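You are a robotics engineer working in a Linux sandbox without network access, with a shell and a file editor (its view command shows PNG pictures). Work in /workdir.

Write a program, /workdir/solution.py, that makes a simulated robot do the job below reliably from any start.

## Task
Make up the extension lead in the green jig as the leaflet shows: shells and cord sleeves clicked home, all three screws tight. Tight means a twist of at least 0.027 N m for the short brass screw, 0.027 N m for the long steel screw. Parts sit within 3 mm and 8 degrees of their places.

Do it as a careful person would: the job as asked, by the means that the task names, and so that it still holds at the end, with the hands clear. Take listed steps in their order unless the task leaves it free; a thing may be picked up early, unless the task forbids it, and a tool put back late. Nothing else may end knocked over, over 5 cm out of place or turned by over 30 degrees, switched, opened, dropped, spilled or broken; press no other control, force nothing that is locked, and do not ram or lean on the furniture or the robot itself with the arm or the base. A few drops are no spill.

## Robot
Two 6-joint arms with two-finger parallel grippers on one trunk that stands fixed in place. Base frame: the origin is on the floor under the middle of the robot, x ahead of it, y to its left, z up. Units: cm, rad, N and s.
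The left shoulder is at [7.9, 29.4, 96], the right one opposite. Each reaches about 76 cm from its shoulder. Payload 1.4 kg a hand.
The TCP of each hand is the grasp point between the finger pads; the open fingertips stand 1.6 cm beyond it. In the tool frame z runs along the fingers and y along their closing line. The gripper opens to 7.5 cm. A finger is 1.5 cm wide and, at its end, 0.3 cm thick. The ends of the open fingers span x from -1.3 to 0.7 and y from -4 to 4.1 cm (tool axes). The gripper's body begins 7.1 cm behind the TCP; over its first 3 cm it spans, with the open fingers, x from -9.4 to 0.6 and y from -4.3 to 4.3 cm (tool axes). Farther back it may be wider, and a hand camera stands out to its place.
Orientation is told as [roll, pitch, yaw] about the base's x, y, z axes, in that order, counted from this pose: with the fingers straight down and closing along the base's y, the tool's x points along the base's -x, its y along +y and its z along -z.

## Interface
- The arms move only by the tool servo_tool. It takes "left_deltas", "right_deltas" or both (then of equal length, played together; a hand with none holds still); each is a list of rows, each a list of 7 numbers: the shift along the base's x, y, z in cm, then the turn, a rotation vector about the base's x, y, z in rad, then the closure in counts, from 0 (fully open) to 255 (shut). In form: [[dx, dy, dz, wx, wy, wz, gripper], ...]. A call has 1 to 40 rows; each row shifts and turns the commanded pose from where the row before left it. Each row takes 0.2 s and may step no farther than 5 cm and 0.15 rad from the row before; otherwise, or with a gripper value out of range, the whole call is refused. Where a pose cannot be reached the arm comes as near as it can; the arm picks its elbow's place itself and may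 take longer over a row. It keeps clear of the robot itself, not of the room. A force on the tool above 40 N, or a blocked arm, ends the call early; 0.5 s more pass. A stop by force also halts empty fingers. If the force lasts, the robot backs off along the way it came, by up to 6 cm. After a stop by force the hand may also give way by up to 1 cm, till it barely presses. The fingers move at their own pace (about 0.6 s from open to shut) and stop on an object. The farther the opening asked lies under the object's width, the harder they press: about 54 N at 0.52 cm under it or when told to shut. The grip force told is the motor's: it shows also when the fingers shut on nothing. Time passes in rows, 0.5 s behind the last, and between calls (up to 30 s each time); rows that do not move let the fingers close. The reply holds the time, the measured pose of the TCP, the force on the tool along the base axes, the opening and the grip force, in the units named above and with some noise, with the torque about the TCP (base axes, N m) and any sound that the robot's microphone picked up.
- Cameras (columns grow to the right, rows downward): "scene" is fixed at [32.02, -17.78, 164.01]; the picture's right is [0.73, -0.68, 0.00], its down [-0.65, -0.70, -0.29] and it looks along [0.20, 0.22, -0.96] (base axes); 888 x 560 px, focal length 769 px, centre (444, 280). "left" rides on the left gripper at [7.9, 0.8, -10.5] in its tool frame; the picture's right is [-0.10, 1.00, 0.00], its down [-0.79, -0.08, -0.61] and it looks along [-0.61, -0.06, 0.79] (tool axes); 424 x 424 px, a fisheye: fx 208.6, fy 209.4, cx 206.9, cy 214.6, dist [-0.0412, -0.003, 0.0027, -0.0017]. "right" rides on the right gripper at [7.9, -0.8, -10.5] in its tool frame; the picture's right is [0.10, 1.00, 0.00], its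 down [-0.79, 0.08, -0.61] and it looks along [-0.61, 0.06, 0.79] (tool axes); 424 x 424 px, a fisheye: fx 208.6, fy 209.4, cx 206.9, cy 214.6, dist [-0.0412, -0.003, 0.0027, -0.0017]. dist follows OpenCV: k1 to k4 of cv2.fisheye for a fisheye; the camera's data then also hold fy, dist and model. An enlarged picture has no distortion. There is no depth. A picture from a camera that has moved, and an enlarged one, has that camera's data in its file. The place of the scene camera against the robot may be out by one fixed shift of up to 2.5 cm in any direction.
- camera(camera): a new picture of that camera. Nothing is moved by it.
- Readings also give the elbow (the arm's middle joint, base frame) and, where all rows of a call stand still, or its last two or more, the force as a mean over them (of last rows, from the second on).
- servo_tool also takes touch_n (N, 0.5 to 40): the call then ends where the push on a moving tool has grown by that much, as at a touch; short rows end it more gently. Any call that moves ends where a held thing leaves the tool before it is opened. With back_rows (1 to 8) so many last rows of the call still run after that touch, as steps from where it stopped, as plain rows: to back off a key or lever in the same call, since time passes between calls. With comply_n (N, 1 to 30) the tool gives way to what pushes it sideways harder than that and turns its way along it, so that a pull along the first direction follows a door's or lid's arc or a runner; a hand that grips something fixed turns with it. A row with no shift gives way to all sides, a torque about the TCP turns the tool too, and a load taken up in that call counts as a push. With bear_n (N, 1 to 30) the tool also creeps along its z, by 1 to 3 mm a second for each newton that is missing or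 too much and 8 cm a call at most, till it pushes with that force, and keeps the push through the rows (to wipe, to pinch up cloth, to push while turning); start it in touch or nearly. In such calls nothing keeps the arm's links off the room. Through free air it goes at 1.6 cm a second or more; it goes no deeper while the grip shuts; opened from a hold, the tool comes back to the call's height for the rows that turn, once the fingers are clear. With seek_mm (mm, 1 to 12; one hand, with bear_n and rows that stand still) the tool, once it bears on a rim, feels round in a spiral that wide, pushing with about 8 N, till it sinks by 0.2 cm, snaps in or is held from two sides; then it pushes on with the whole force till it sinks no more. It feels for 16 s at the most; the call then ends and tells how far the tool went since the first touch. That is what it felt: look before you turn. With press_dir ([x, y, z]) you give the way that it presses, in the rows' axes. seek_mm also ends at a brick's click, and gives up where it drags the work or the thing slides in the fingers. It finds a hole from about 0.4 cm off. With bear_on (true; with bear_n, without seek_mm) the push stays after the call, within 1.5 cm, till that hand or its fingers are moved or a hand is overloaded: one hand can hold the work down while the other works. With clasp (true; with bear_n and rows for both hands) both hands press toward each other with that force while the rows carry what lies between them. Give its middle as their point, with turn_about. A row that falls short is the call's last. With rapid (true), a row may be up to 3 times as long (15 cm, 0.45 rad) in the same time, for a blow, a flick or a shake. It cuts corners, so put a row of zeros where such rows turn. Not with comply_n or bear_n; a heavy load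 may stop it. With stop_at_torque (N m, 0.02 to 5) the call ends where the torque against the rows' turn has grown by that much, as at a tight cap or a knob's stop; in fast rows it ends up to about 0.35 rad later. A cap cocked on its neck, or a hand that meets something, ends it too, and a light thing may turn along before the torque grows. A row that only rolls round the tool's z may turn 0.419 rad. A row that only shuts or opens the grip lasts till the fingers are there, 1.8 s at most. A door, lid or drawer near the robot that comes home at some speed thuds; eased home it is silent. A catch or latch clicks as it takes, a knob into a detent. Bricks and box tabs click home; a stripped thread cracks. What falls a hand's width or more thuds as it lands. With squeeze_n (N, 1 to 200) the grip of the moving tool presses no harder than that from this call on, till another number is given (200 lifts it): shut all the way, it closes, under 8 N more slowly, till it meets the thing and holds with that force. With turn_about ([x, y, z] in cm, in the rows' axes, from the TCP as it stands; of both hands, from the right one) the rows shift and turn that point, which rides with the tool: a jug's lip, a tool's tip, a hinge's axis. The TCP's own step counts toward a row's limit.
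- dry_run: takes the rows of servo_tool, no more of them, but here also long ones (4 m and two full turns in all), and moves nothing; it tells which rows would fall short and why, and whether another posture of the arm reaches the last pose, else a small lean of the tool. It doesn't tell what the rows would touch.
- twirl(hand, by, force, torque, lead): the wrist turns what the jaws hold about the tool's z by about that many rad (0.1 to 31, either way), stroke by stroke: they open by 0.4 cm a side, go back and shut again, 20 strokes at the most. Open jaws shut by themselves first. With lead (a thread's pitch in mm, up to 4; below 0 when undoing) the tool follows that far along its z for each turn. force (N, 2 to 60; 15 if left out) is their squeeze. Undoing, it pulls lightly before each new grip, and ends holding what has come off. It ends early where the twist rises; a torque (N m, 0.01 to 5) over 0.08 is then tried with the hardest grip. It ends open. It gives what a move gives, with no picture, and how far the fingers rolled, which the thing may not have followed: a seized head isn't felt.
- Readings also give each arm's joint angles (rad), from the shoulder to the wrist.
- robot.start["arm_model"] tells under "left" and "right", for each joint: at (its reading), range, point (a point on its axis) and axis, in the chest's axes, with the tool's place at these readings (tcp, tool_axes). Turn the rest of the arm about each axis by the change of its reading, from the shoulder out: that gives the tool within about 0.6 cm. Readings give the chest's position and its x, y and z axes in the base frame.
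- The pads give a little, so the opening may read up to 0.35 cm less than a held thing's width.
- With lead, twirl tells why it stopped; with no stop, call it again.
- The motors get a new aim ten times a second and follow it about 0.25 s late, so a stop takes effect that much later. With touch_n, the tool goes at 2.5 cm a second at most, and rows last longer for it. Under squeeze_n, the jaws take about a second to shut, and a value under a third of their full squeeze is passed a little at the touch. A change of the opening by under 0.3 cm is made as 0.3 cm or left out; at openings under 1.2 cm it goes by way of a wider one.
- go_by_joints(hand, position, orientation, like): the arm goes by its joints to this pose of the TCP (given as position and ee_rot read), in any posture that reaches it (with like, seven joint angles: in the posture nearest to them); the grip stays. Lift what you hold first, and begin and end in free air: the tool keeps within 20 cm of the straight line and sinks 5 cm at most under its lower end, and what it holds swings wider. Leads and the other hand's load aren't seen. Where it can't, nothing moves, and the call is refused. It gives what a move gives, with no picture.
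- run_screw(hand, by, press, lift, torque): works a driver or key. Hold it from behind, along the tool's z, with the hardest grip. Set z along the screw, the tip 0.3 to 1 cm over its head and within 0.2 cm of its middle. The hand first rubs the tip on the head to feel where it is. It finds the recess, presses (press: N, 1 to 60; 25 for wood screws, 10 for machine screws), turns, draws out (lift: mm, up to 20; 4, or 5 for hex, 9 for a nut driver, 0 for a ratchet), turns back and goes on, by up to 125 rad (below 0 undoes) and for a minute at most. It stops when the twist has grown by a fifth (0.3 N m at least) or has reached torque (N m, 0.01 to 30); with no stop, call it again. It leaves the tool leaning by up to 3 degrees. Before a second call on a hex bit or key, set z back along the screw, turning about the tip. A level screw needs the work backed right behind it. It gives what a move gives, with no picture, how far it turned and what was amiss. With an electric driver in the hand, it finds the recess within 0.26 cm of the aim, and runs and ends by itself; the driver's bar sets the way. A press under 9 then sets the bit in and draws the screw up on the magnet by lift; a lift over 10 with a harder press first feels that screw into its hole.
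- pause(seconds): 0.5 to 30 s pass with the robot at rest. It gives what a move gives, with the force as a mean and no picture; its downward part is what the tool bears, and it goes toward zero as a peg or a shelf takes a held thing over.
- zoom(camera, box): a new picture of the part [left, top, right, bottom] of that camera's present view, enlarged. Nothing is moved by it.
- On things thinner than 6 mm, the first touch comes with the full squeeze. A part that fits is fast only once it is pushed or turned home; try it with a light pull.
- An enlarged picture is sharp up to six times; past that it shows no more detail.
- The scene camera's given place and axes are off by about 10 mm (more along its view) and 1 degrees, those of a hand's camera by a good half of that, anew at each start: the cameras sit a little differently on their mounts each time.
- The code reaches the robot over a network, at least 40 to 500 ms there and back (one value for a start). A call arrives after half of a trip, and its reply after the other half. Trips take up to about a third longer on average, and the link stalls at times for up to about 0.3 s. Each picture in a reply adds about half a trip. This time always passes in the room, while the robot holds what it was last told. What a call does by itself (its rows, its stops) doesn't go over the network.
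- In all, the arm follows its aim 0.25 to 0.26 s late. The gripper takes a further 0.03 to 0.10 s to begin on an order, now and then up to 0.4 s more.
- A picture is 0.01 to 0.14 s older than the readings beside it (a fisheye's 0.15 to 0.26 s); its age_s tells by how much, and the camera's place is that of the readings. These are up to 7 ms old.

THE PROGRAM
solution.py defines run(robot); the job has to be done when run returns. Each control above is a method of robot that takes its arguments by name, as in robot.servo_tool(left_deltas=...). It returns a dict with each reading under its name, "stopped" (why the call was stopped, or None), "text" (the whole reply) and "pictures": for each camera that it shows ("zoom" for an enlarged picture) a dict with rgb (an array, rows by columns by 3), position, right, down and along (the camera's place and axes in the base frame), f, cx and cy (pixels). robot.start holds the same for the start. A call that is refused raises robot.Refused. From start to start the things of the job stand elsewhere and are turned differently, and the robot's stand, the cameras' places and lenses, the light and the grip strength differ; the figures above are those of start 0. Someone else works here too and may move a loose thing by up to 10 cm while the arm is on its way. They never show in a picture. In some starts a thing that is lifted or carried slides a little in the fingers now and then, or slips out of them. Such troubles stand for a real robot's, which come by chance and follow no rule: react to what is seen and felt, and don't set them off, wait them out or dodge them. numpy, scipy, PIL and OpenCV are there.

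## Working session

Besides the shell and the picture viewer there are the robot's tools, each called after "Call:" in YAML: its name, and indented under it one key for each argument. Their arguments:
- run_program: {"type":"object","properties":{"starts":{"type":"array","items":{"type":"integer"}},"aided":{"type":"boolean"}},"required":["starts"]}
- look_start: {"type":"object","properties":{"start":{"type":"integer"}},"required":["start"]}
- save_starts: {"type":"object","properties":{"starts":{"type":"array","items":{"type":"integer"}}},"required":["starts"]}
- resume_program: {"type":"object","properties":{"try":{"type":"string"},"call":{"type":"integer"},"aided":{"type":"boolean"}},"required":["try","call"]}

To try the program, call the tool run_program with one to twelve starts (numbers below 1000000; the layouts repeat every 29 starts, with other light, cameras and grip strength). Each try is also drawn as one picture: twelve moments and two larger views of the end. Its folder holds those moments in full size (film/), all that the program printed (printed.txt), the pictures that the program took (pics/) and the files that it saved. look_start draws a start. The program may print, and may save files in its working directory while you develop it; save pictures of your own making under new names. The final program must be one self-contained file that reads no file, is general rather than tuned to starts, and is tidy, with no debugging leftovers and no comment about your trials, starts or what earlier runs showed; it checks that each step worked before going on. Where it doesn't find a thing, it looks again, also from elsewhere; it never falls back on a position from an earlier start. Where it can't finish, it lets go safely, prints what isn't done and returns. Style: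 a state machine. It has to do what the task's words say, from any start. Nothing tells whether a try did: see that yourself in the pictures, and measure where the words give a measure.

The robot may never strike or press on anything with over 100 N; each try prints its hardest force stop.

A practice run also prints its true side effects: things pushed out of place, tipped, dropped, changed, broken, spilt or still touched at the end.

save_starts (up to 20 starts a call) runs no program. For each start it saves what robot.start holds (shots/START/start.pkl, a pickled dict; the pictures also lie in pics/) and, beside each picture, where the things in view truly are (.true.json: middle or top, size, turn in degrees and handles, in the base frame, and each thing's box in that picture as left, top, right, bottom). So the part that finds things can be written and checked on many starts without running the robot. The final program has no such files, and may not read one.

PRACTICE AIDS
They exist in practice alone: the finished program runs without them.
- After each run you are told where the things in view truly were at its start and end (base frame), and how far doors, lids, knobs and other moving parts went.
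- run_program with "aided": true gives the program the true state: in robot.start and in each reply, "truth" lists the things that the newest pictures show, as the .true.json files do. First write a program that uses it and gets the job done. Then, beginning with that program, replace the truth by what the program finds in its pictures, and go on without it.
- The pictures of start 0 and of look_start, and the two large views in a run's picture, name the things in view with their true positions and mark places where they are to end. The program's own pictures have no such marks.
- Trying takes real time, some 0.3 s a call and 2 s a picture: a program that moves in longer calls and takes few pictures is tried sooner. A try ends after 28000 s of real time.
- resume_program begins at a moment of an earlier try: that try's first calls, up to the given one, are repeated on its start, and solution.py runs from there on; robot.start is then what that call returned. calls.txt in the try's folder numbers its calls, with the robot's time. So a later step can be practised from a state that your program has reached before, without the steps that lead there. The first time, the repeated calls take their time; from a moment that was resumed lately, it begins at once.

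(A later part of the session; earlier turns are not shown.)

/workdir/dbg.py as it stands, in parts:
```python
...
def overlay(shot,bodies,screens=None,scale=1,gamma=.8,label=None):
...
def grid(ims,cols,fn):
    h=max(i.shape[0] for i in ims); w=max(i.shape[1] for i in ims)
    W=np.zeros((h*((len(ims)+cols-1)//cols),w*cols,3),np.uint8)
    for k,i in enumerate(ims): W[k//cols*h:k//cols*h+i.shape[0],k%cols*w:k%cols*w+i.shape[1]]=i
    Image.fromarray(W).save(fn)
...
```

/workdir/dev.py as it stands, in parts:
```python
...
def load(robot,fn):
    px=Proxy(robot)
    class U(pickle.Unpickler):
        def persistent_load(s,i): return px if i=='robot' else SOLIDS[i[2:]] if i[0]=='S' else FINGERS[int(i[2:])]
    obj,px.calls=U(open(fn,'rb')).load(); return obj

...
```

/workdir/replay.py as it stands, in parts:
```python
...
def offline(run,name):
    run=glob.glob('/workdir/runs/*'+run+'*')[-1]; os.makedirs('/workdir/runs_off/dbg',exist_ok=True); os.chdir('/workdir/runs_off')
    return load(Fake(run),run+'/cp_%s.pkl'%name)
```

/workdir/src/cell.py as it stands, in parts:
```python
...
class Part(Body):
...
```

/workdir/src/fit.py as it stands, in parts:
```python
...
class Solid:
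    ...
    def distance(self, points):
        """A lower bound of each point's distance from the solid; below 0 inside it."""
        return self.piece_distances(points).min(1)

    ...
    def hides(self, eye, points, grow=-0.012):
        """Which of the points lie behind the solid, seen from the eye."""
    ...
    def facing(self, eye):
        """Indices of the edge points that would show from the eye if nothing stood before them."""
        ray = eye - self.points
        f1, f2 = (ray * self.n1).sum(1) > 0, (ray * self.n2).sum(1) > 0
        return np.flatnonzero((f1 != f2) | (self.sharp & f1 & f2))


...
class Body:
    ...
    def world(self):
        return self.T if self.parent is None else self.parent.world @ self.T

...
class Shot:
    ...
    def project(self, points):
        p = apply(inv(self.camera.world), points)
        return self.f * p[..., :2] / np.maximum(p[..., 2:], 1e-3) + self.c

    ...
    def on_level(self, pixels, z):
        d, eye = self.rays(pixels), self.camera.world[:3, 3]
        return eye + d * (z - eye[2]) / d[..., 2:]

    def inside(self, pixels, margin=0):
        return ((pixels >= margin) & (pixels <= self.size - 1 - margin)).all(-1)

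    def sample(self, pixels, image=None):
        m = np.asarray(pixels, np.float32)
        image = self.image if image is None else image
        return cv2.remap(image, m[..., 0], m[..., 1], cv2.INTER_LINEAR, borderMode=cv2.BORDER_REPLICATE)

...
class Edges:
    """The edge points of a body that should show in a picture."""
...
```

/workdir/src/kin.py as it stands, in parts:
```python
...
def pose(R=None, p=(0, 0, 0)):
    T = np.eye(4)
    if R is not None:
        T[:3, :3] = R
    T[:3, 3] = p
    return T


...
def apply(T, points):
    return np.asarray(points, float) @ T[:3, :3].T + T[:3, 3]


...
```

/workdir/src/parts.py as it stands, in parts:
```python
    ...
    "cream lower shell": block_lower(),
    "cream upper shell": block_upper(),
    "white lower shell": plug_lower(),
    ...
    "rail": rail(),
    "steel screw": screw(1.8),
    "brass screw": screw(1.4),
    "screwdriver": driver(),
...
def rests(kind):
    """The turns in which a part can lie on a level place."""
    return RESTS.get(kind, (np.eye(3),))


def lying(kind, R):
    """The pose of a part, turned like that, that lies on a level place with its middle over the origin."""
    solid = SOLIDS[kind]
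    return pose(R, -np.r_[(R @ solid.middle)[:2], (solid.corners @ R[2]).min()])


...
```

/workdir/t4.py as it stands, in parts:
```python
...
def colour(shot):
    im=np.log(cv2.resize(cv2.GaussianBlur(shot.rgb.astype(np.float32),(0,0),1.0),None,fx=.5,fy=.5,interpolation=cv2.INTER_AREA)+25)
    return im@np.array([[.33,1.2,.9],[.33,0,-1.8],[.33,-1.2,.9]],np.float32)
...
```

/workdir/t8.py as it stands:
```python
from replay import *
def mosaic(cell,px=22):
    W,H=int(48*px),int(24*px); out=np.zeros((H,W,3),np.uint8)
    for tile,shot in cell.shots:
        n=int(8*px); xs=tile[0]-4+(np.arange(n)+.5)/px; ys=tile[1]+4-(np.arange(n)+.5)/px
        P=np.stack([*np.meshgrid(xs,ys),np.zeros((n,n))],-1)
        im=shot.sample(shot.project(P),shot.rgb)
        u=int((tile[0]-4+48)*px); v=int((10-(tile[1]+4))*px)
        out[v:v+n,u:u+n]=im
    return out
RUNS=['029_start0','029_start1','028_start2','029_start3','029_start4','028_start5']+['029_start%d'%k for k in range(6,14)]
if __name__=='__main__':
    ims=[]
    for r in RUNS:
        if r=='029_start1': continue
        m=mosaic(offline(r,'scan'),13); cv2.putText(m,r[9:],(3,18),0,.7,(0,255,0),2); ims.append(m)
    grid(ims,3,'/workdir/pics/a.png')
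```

View /workdir/pics/a.png

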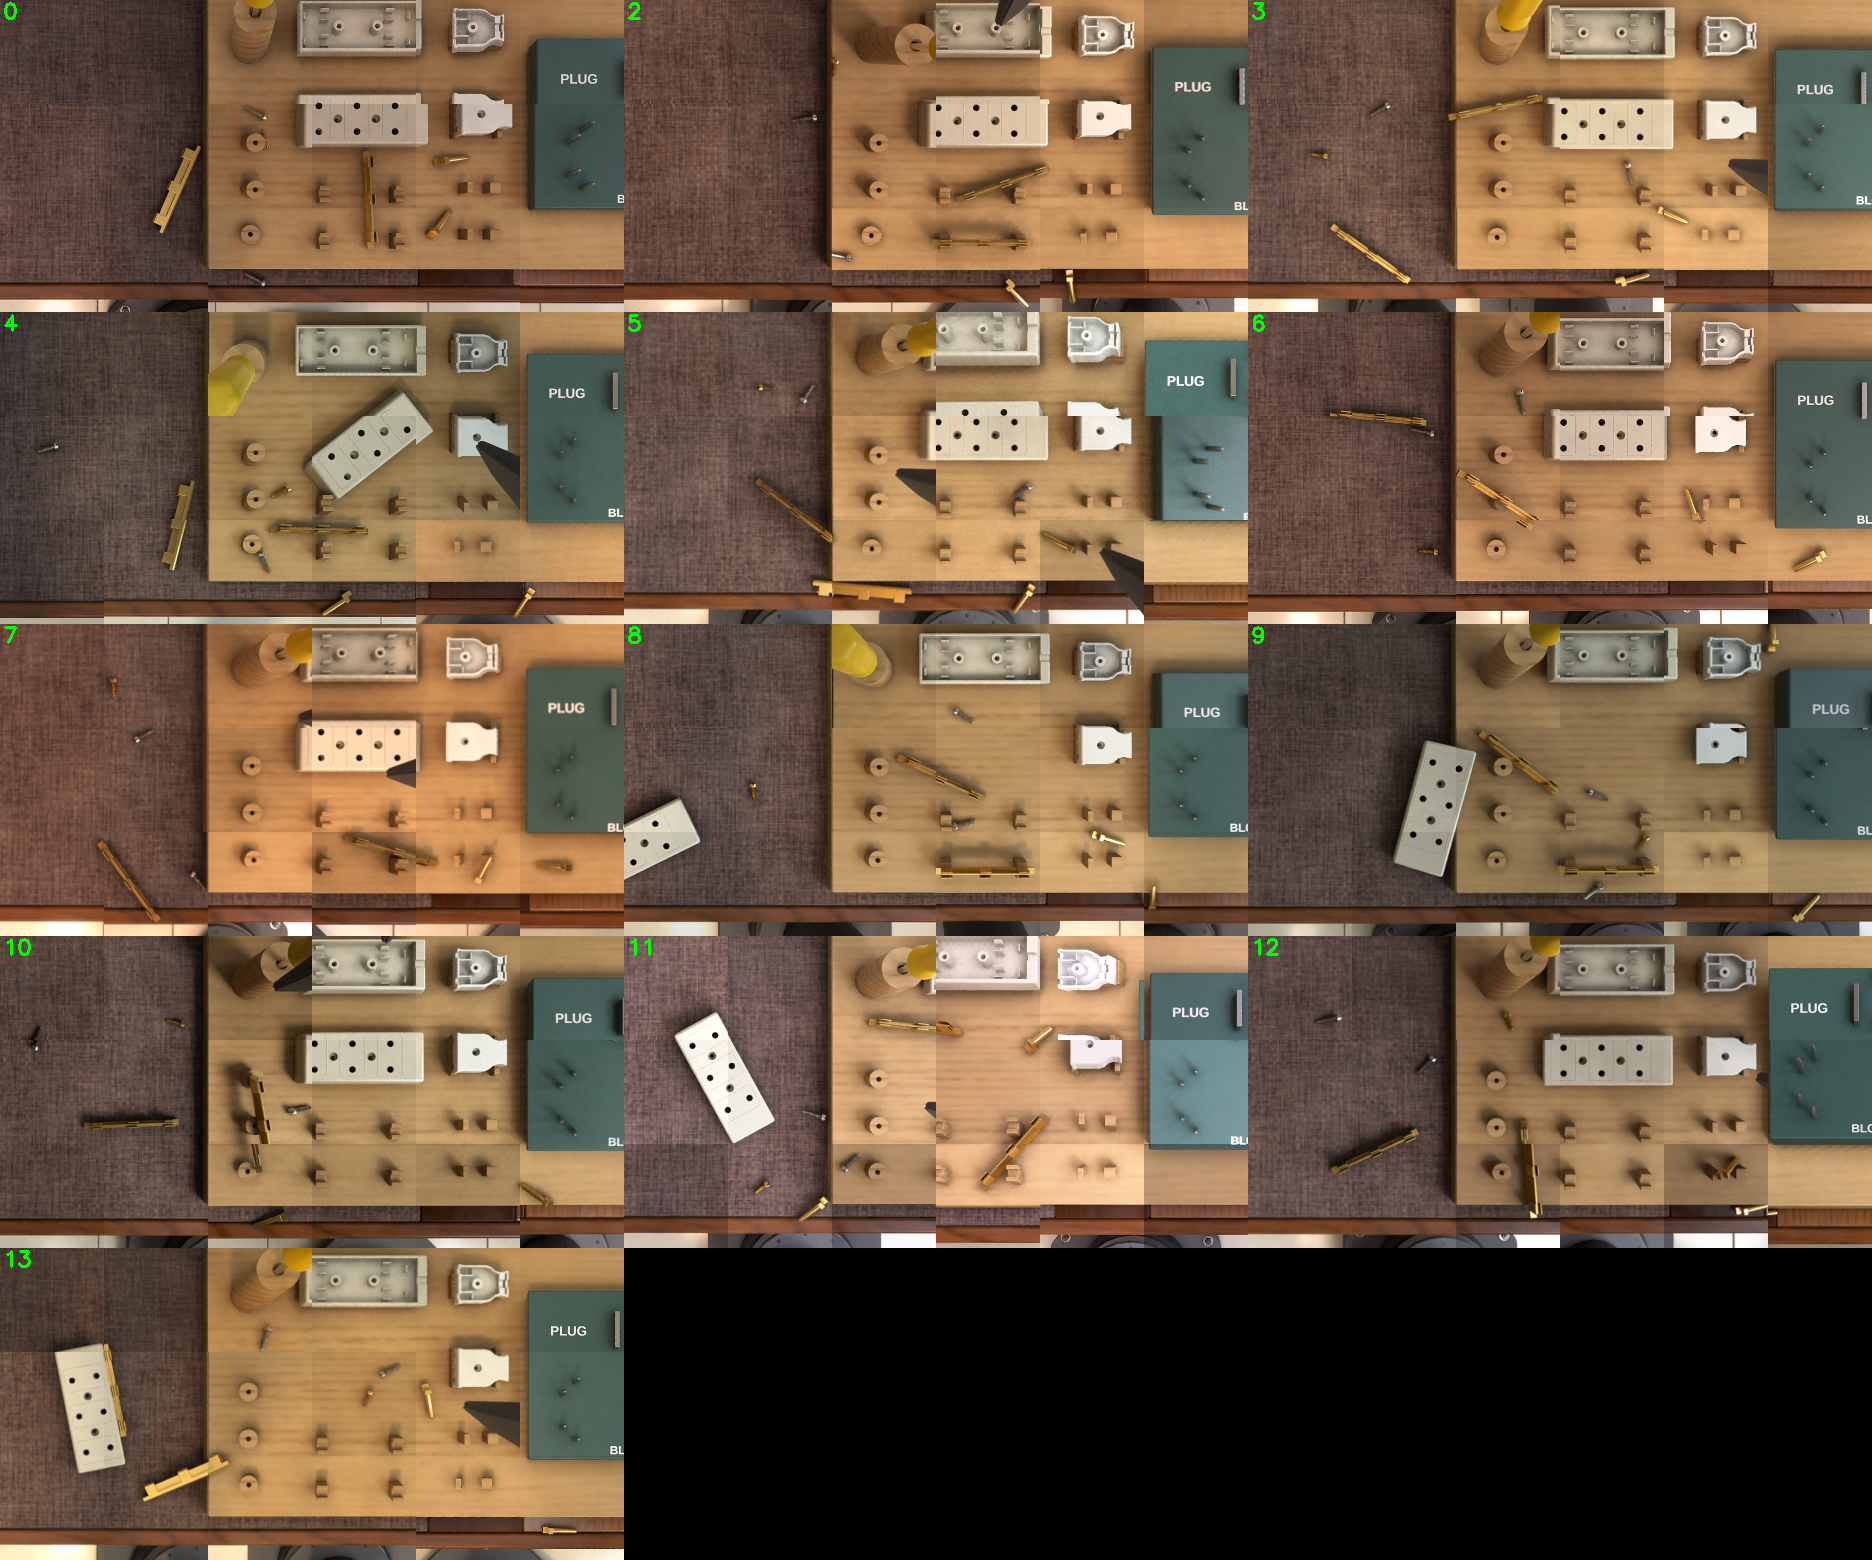

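```bash
cd /workdir; cat > tru.py <<'E'
import json,glob,numpy as np
def truths(n):
    out={}
    for f in sorted(glob.glob('/workdir/shots/%d/pics/*.true.json'%n)):
        d=json.load(open(f)); d=d if isinstance(d,list) else d.get('things',d)
        for t in d: out.setdefault((t['name'],tuple(t.get('centre',t.get('top',())))),t)
    return list(out.values())
def loose(n):
    T=truths(n); J=next(t for t in T if 'jig' in t['name'])
    Jx,Jy=J['centre'][:2]; res=[]
    for t in T:
        if any(k in t['name'] for k in ('prong','rail','screw','cream upper')) and 'driver' not in t['name'] and 'centre' in t:
            c=t['centre']; res.append((t['name'],np.array([-(c[1]-Jy),c[0]-Jx,c[2]-73]),t.get('yaw',0)+90,t.get('tilt',0),t))
    return res
if __name__=='__main__':
    print(loose(0)[0][4])
    for n in range(20):
        print(n,'; '.join('%s %.0f,%.0f,%.1f t%d'%(''.join(w[0] for w in a.split()[:2]) if 'screw' in a or 'cream' in a else a.split()[-1][:2],*p,ti) for a,p,y,ti,_ in sorted(loose(n),key=lambda t:t[0]) if not('cream' in a and abs(p[0]+20.5)<.1)))
E
python3 tru.py
```

```text
{'name': 'brass prong', 'centre': [51.5, 6.3, 73.3], 'size': [2.7, 0.5, 0.7], 'yaw': 98.0, 'tilt': 9, 'foot_top_z': [72.7, 73.8]}
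0 ra -34,-4,-0.8 t90; ra -20,-5,0.5 t0; pr -13,-2,0.3 t9; pr -14,-7,0.3 t9; ls -28,1,0.2 t84; ls -28,-12,-0.8 t85
1 ra -20,-5,1.3 t0; ra -26,0,0.5 t0; pr -14,-4,0.3 t9; pr -15,-8,0.3 t9; cu -36,3,0.1 t6; ls -34,-8,-0.8 t85; sb -27,-5,0.2 t82
2 ra -19,-4,0.5 t0; ra -20,-8,1.3 t0; pr -18,-13,-0.8 t90; pr -14,-12,-0.7 t9; ls -31,-10,0.2 t84; ls -34,1,-0.8 t84
3 ra -38,-10,-0.5 t0; ra -29,2,0.5 t0; pr -15,-6,0.3 t9; pr -18,-12,-0.8 t90; ls -19,-3,0.2 t84
4 ra -24,-7,0.5 t0; ra -34,-6,-0.8 t90; pr -22,-12,-0.8 t90; pr -8,-12,-0.7 t9; cu -20,-0,0.6 t0; ls -28,-9,0.2 t84
5 ra -35,-5,0.1 t10; ra -30,-12,-0.8 t90; pr -15,-8,0.3 t9; pr -17,-12,-0.7 t9; ls -18,-4,0.2 t84
6 ra -29,-4,1.4 t0; ra -38,2,-0.5 t0; pr -14,-5,0.3 t9; pr -5,-9,0.3 t9
7 ra -18,-7,0.5 t0; ra -38,-10,-0.5 t0; pr -11,-9,0.8 t19; pr -5,-9,0.3 t9; ls -33,-10,-0.8 t84; ls -37,1,-0.8 t84; sb -39,5,-0.8 t82
8 ra -24,-2,0.5 t0; ra -20,-8,1.3 t0; pr -11,-6,0.3 t9; pr -7,-11,-0.1 t27; cu -47,-7,-0.4 t0; ls -22,3,0.2 t84; ls -22,-5,0.2 t84
9 ra -27,-1,0.5 t0; ra -20,-8,1.3 t0; pr -5,-12,-0.7 t9; pr -8,9,0.3 t9; cu -34,-4,0.2 t12; ls -22,-10,0.2 t81; ls -21,-3,0.2 t84; sb -18,-7,0.2 t82
10 ra -38,-4,-0.5 t0; ra -28,-4,1.4 t0; pr -7,-10,0.3 t9; pr -27,-12,-0.7 t9; ls -25,-3,0.2 t84Traceback (most recent call last):
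  File "/workdir/tru.py", line 18, in <module>
    print(n,'; '.join('%s %.0f,%.0f,%.1f t%d'%(''.join(w[0] for w in a.split()[:2]) if 'screw' in a or 'cream' in a else a.split()[-1][:2],*p,ti) for a,p,y,ti,_ in sorted(loose(n),key=lambda t:t[0]) if not('cream' in a and abs(p[0]+20.5)<.1)))
                                                                                                                                                                           ~~~~~^^^
  File "/workdir/tru.py", line 9, in loose
    T=truths(n); J=next(t for t in T if 'jig' in t['name'])
                   ~~~~^^^^^^^^^^^^^^^^^^^^^^^^^^^^^^^^^^^^
StopIteration
```

```bash
cd /workdir; cat > t9.py <<'E'
from t8 import *
ims=[]
for r in ['029_start0','029_start4','029_start7','029_start10','029_start11','029_start12']:
    m=mosaic(offline(r,'scan'),13); f=np.log(cv2.GaussianBlur(m.astype(np.float32),(0,0),.7)+12)
    gb=f[...,1]-f[...,2]; rg=f[...,0]-f[...,1]
    wood=np.s_[200:260,230:500]; g0,r0=np.median(gb[wood]),np.median(rg[wood]); print(r,g0,r0)
    v=lambda a:np.repeat(np.clip(128+a*400,0,255).astype(np.uint8)[...,None],3,2)
    ims+=[m,v(gb-g0),v(rg-r0)]
grid(ims,3,'/workdir/pics/a.png')
E
python3 t9.py
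```

```text
029_start0 0.3695233 0.277889
029_start4 0.38436127 0.19011283
029_start7 0.4472685 0.33872962
029_start10 0.36633897 0.2045567
029_start11 0.2802248 0.22138762
029_start12 0.31430793 0.21666217
```

View /workdir/pics/a.png

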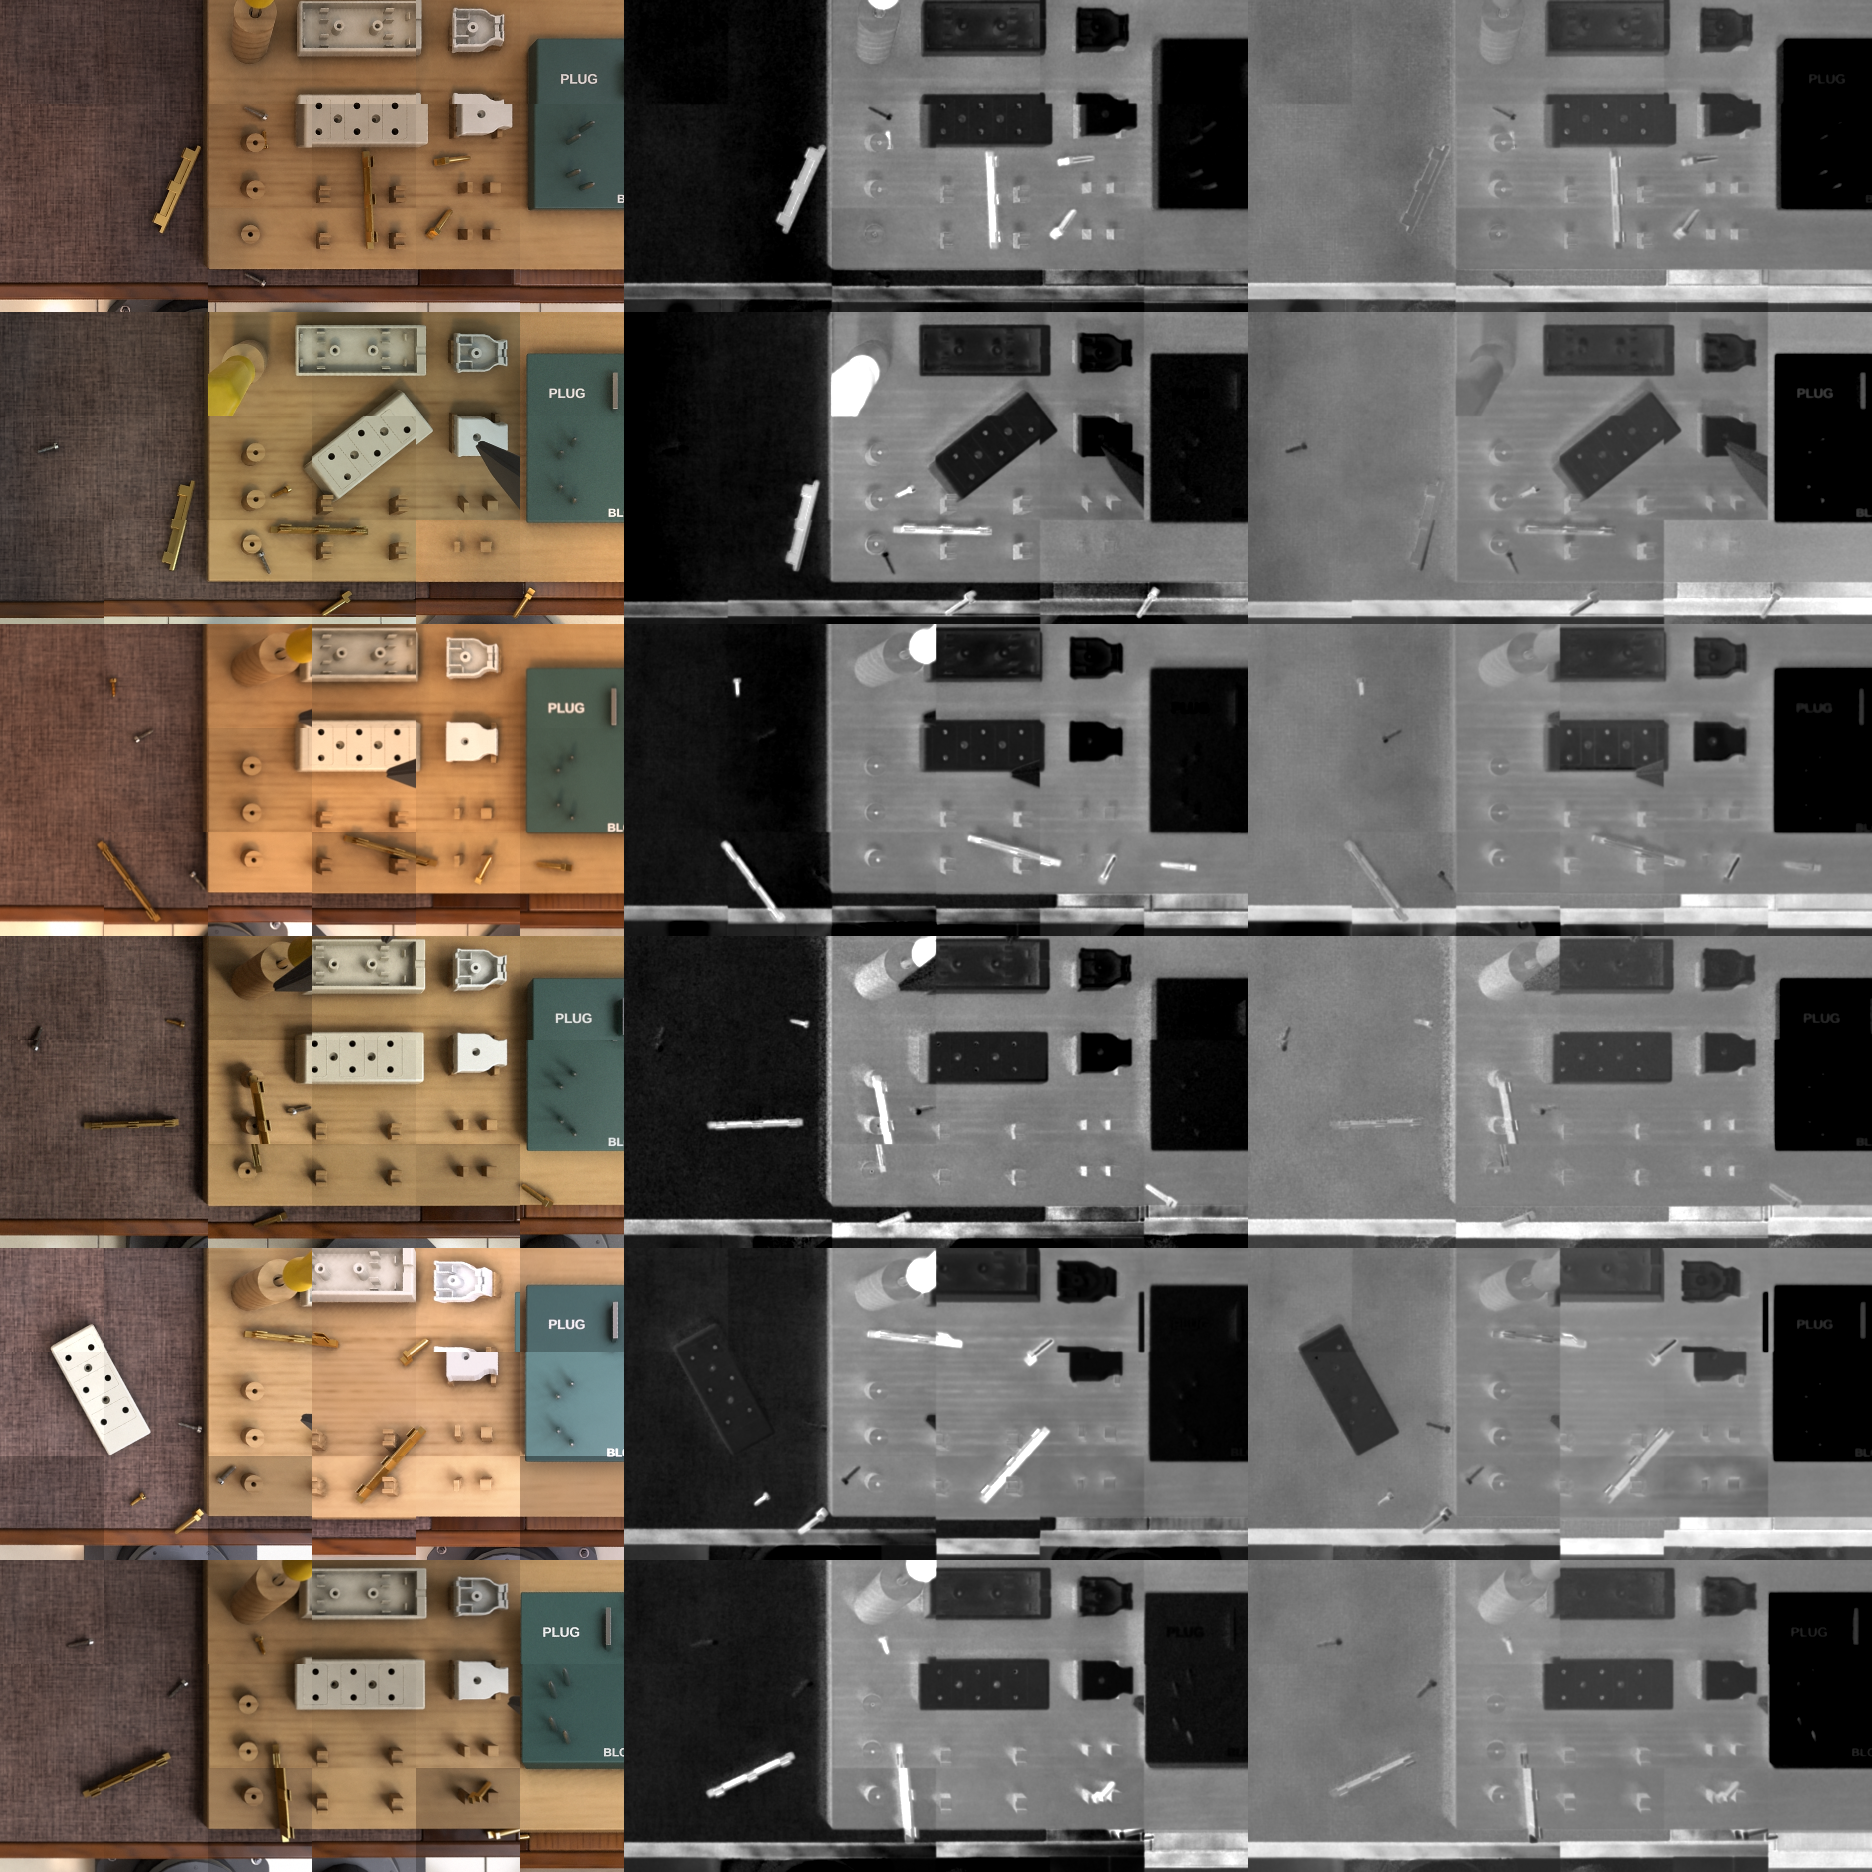

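```bash
cd /workdir; cat > src/detect.py <<'E'
from plan import *

# ---------------------------------------------------------------- finding loose parts in a picture

# The mix of log red, green and blue in which a thin metal part stands out from what it lies on.
BRASSY, STEELY = (-0.5, 1.5, -1.0), (-2.2, 2.2, 0.0)
HUES = {"rail": BRASSY, "prong": BRASSY, "brass screw": BRASSY, "steel screw": STEELY}
PAD = 110


def disc(radius):
    return cv2.getStructuringElement(cv2.MORPH_ELLIPSE, (2 * int(radius) + 1,) * 2)


def silhouette(shot, bodies):
    mask = np.zeros(shot.rgb.shape[:2], np.uint8)
    back = inv(shot.camera.world)
    for corners in (apply(body.world, piece) for body in bodies for piece in body.solid.pieces):
        if apply(back, corners)[:, 2].min() > 1:
            cv2.fillConvexPoly(mask, cv2.convexHull(np.round(shot.project(corners) * 4).astype(np.int32)), 1, shift=2)
    return mask


def bins(normals):
    return np.round(np.arctan2(normals[:, 1], normals[:, 0]) / np.pi * 8).astype(int) % 8


def strange_edges(shot, outlined, covered):
    """At half size, for each of eight directions: the edges of the picture that no known thing accounts for."""
    gx, gy = (cv2.Sobel(shot.image, cv2.CV_32F, *d, ksize=3) / 8 for d in ((1, 0), (0, 1)))
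    xx, xy, yy = (cv2.GaussianBlur((a * b).sum(2), (0, 0), 1.0) for a, b in ((gx, gx), (gx, gy), (gy, gy)))
    total = xx + yy + 2 * EDGE_CONTRAST ** 2
    known = np.zeros((8, *total.shape), np.uint8)
    for body in outlined:
        e = Edges(shot, body, outlined + covered, 3000)
        u, v = np.round(e.pixels).astype(int).T
        for k in (-1, 0, 1):
            known[(bins(e.normals) + k) % 8, v, u] = 1
    hidden, maps = cv2.dilate(silhouette(shot, covered), disc(3)), []
    for k, angle in enumerate(np.arange(8) * np.pi / 4):
        match = np.maximum((xx - yy) * np.cos(angle) + 2 * xy * np.sin(angle), 0) / total
        match = np.where(cv2.dilate(known[k], disc(3)) | hidden, 0.03, match ** 2).astype(np.float32)
        maps.append(np.sqrt(cv2.GaussianBlur(match, (0, 0), 2.0)[::2, ::2]))
    return maps


def tint(shot, hue, point, covered):
    """At half size, from 0 to 1: how much thin things near the point stand out in that hue."""
    plane = np.log(cv2.GaussianBlur(shot.image, (0, 0), 0.8)[::2, ::2] + 12) @ np.float32(hue)
    scale = shot.f / np.linalg.norm(point - shot.camera.world[:3, 3]) / 2
    plane = np.tanh(np.maximum(cv2.morphologyEx(plane, cv2.MORPH_TOPHAT, disc(0.8 * scale)) - 0.06, 0) / 0.2)
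    return np.where(cv2.dilate(silhouette(shot, covered), disc(2))[::2, ::2], np.float32(0), plane)


def template(shot, solid, T, count=70):
    """Points of the solid's picture about its middle's, each with a map's number and a weight: edges, then inside and outside."""
    eye = apply(inv(T), shot.camera.world[:3, 3])
    index = solid.facing(eye)
    index = index[np.linspace(0, len(index) - 1, min(len(index), 2 * count)).astype(int)]
    index = index[~solid.hides(eye, solid.points[index])]
    points, middle = apply(T, solid.points[index]), shot.project(apply(T, solid.middle))
    pixels = shot.project(points)
    t = shot.project(points + 0.01 * solid.tangents[index] @ T[:3, :3].T) - pixels
    weights = np.linalg.norm(t, axis=1) * solid.weights[index]
    ray = eye - solid.points[index]
    weights *= np.where(((ray * solid.n1[index]).sum(1) > 0) == ((ray * solid.n2[index]).sum(1) > 0), 0.4, 1)
    half = np.eye(3)[np.argmax(solid.high - solid.low)] * (solid.high - solid.middle)
    core = solid.middle + np.outer(np.r_[np.linspace(-0.85, 0.85, 12), (1 + np.array([0.3, 0.6]) / half.max())[:, None] * (1, -1)].ravel()
                                   if False else np.r_[np.linspace(-0.85, 0.85, 12), np.outer(1 + np.array([0.3, 0.6]) / half.max(), (1, -1)).ravel()], half)
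    return [(pixels - middle, bins(np.c_[-t[:, 1], t[:, 0]]), weights / weights.sum()),
            (shot.project(apply(T, core)) - middle, np.full(16, 8), np.r_[np.full(12, 1 / 12), np.full(4, -0.1)])]


def matches(shot, maps, kind, tile, span, count):
    """The best few (score, pixel of the middle, rotation) for a kind of part within a span (cm) of the tile's middle."""
    solid = SOLIDS[kind]
    corners = shot.project(tile + box(-span, span, -span, span, 0, 0)) / 2
    low, high = (np.clip(c, 0, len(maps[0])).astype(int) for c in (corners.min(0), corners.max(0)))
    maps = np.pad(maps, ((0, 0), (PAD, PAD), (PAD, PAD)), constant_values=0.15)
    turn = 2 * np.pi / (1 + (kind == "rail"))
    steps = int(turn * solid.radius / 0.3)
    best, which, tried = np.zeros((high - low)[::-1], np.float32), np.zeros((high - low)[::-1], int), []
    if not best.size:
        return []

    def summed(offsets, numbers, weights):
        score = np.zeros_like(best)
        for (u, v), k, w in zip(np.clip(np.round(offsets / 2), -PAD, PAD).astype(int) + low + PAD, numbers, weights):
            cv2.scaleAdd(maps[k, v:v + best.shape[0], u:u + best.shape[1]], w, score, score)
        return score

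    for R, yaw in product(rests(kind), np.arange(steps) * turn / steps):
        edges, core = template(shot, solid, pose(rz(yaw), tile) @ lying(kind, R))
        score = summed(*edges) * (np.maximum(summed(*core), 0) + 0.05 if kind in HUES else 1)
        which[score > best] = len(tried)
        np.maximum(best, score, out=best)
        tried.append(rz(yaw) @ R)
    peaks = np.argwhere(best >= cv2.dilate(best, np.ones((13, 13), np.uint8)))
    peaks = sorted(map(tuple, peaks), key=lambda p: -best[p])[:count]
    return [(float(best[p]), 2.0 * (low + p[::-1]), tried[which[p]]) for p in peaks]
E
python3 - <<'E'
s=open('/workdir/src/detect.py').read()
a=s.index("    core = solid.middle + np.outer(np.r_[np.linspace(-0.85"); b=s.index("    return [(pixels - middle")
s=s[:a]+"    core = solid.middle + np.outer(np.r_[np.linspace(-0.85, 0.85, 12), np.outer(1 + np.array([0.3, 0.6]) / half.max(), (1, -1)).ravel()], half)\n"+s[b:]
open('/workdir/src/detect.py','w').write(s)
E
cat > t3.py <<'E'
from t8 import *
from detect import *
def sheet(run):
    cell=offline(run,'scan'); t0=time.time(); rows=[]
    for kind,n,keep in (('cream upper shell',1,1),('rail',3,2),('prong',4,2),('brass screw',3,1),('steel screw',4,2)):
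        out=[]
        for tile,shot in cell.shots:
            cov=cell.parts+shot.hands
            maps=strange_edges(shot,[cell.board,cell.jig],cov)+[tint(shot,HUES.get(kind,BRASSY),tile,cov+[cell.jig])]
            for s,px,R in matches(shot,maps,kind,tile,4.3,3): out.append((s,px,R,shot))
        got=[]
        for s,px,R,shot in sorted(out,key=lambda o:-o[0]):
            p=shot.on_level(px,0.3); p=p if abs(p[0]-3)<35 and abs(p[1])<10.7 else shot.on_level(px,-.7)
            if p[1]<-13.5 or any(g.solid.distance(apply(inv(g.T),p[None]))[0]<.6 for g in got): continue
            b=Part(kind,pose(R,p-R@SOLIDS[kind].middle)); got.append(b); im=overlay(shot,[b]); h=int(22*(b.solid.radius+.8))
            if len(got)<=keep: cell.parts.append(b)
            im=cv2.resize(cv2.getRectSubPix(im,(2*h,2*h),tuple(map(float,px))),(110,110),interpolation=cv2.INTER_AREA); cv2.putText(im,'%s %.2f'%(kind[:2],s),(2,12),0,.45,(0,255,0) if len(got)<=keep else (255,255,255),1); rows.append(im)
            if len(got)==n: break
    print(run,time.time()-t0); return rows
if __name__=='__main__':
    from multiprocessing import Pool
    grid(sum(Pool(2).map(sheet,[r for r in RUNS if r!='029_start1']),[]),15,'/workdir/pics/a.png')
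E
python3 t3.py
```

```text
(no output)
```

View /workdir/pics/a.png

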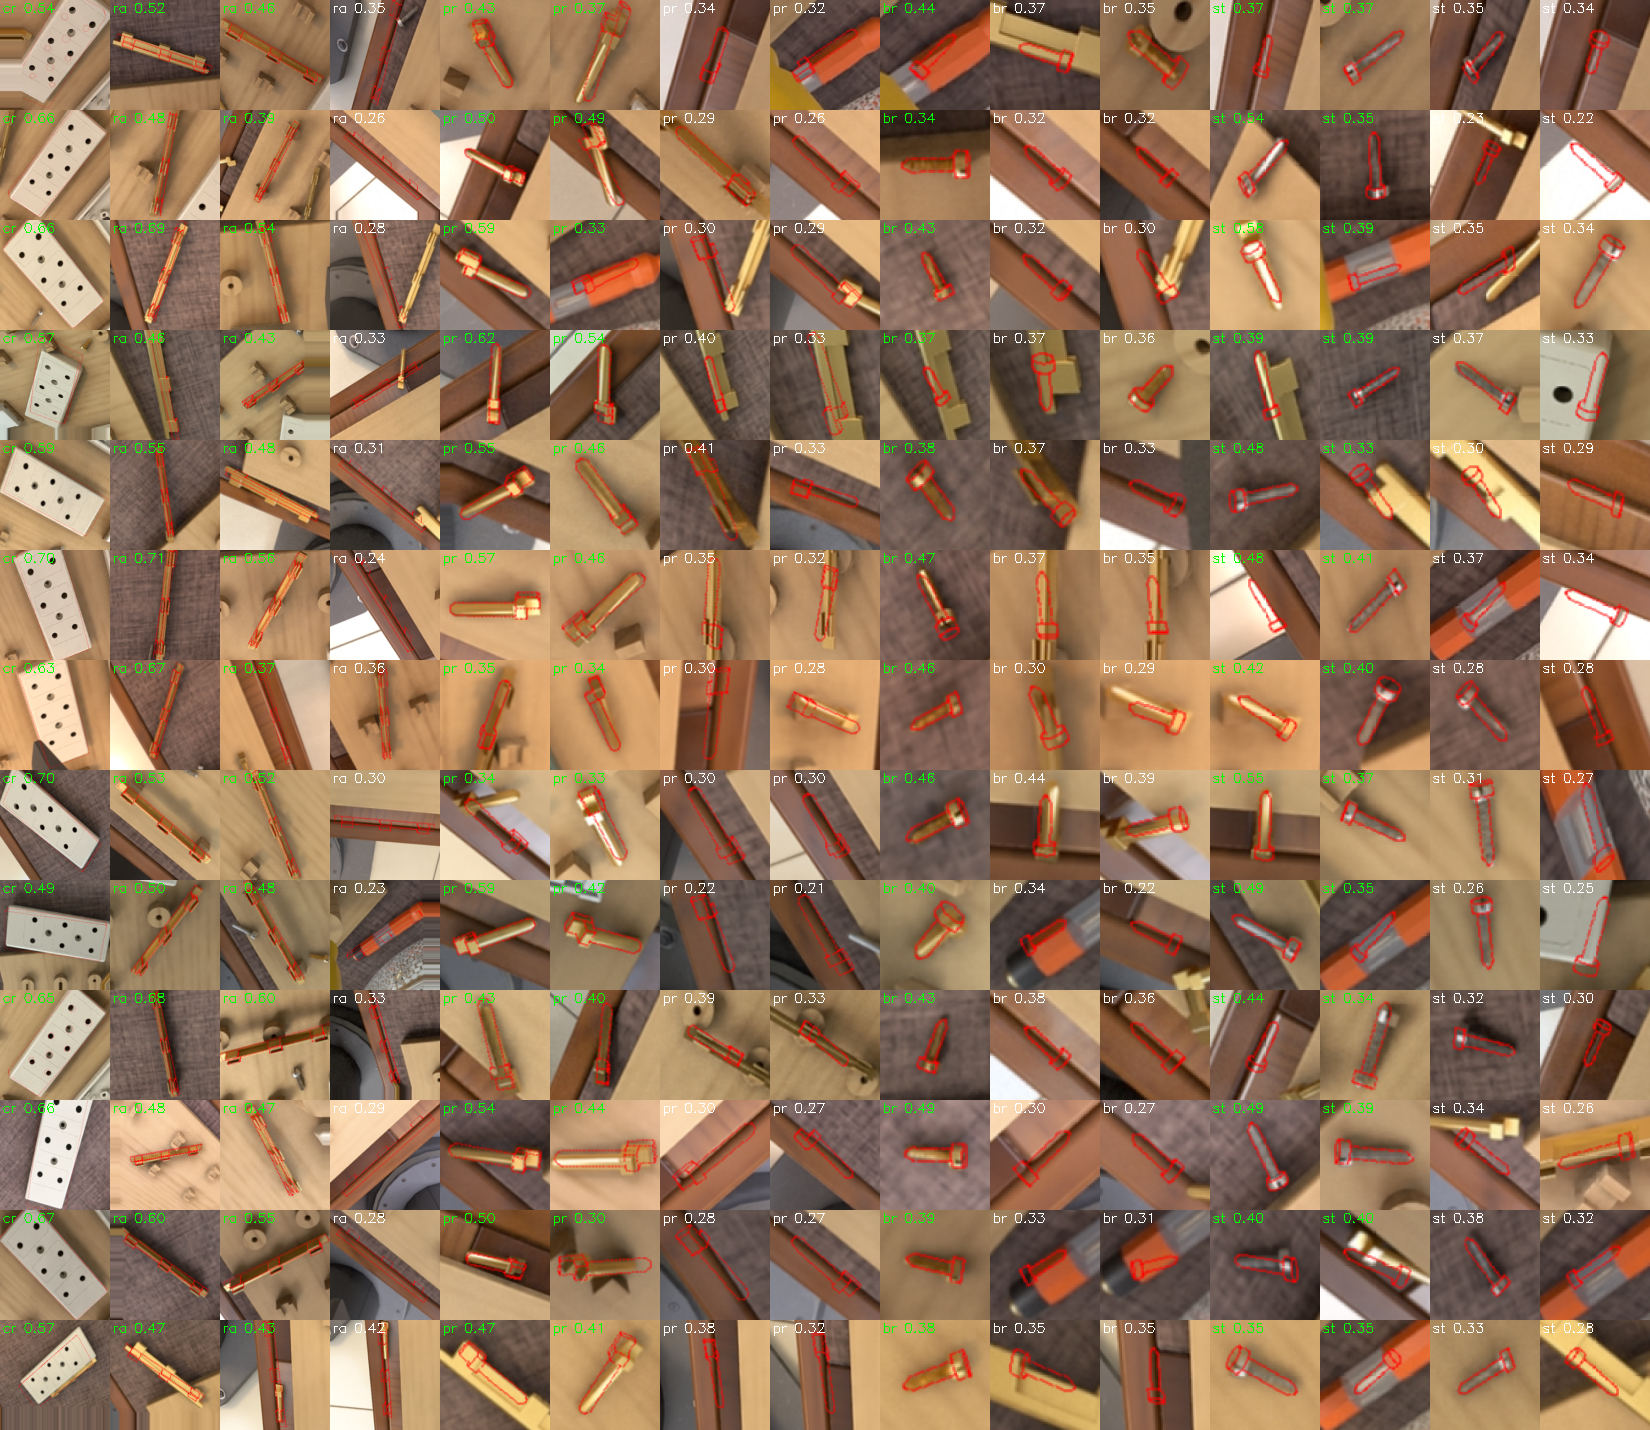

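```bash
cd /workdir; python3 - <<'E'
s=open('/workdir/src/detect.py').read()
a=s.index("# The mix of log red"); b=s.index("PAD = 110")
s=s[:a]+'METALS = {"rail": "brass", "prong": "brass", "brass screw": "brass", "steel screw": "steel"}\n'+s[b:]
a=s.index("def tint("); b=s.index("def template(")
s=s[:a]+'''def chroma(rgb):
    """Redness and yellowness, as logarithms of ratios, so that shade does not change them."""
    return -np.diff(np.log(np.asarray(rgb, np.float32) + 12), axis=-1)


def tint(shot, metal, point, covered):
    """At half size, from 0 to 1: how much the things near the point have that metal's colour."""
    red, yellow = np.moveaxis(chroma(cv2.GaussianBlur(shot.image, (0, 0), 0.8)[::2, ::2]) - shot.wood, 2, 0)
    if metal == "brass":
        plane = np.minimum(yellow - red - 0.02, 1.5 * yellow) / 0.13
    else:
        scale = shot.f / np.linalg.norm(point - shot.camera.world[:3, 3]) / 2
        thin = cv2.morphologyEx(red, cv2.MORPH_BLACKHAT, disc(0.7 * scale))
        plane = np.minimum(np.minimum(thin - 0.025, 0.03 - red), -0.05 - yellow) / 0.07
    return np.where(cv2.dilate(silhouette(shot, covered), disc(2))[::2, ::2], 0, np.tanh(np.maximum(plane, 0))).astype(np.float32)


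'''+s[b:]
s=s.replace("np.full(4, -0.1)","np.full(4, -0.17)").replace("if kind in HUES","if kind in METALS")
open('/workdir/src/detect.py','w').write(s)
s=open('/workdir/t3.py').read()
s=s.replace("HUES.get(kind,BRASSY)","METALS.get(kind)").replace("    for kind,n,keep in","""    setwood(cell)
    for kind,n,keep in""").replace("def sheet","""def setwood(cell):
    pts=np.array([(x,y,0) for x in np.arange(-31,-8,.7) for y in np.arange(-10,-2,.7)]); by={}
    for t,s in cell.shots:
        px=s.project(pts); px=px[s.inside(px)]; s.key=tuple(s.camera.world[:3,3].round(0))
        if len(px): by.setdefault(s.key,[]).extend(chroma(s.sample(px[None])[0]))
    first=next(v for v in by.values() if len(v)>60)
    for t,s in cell.shots: s.wood=np.median(by[s.key] if len(by.get(s.key,[]))>30 else first,0)
def sheet""").replace("print(run,time.time()-t0)","print(run,time.time()-t0,flush=True)")
open('/workdir/t3.py','w').write(s)
E
python3 t3.py | tail -2
```

```text
029_start12 33.04783821105957
029_start13 30.494001626968384
```

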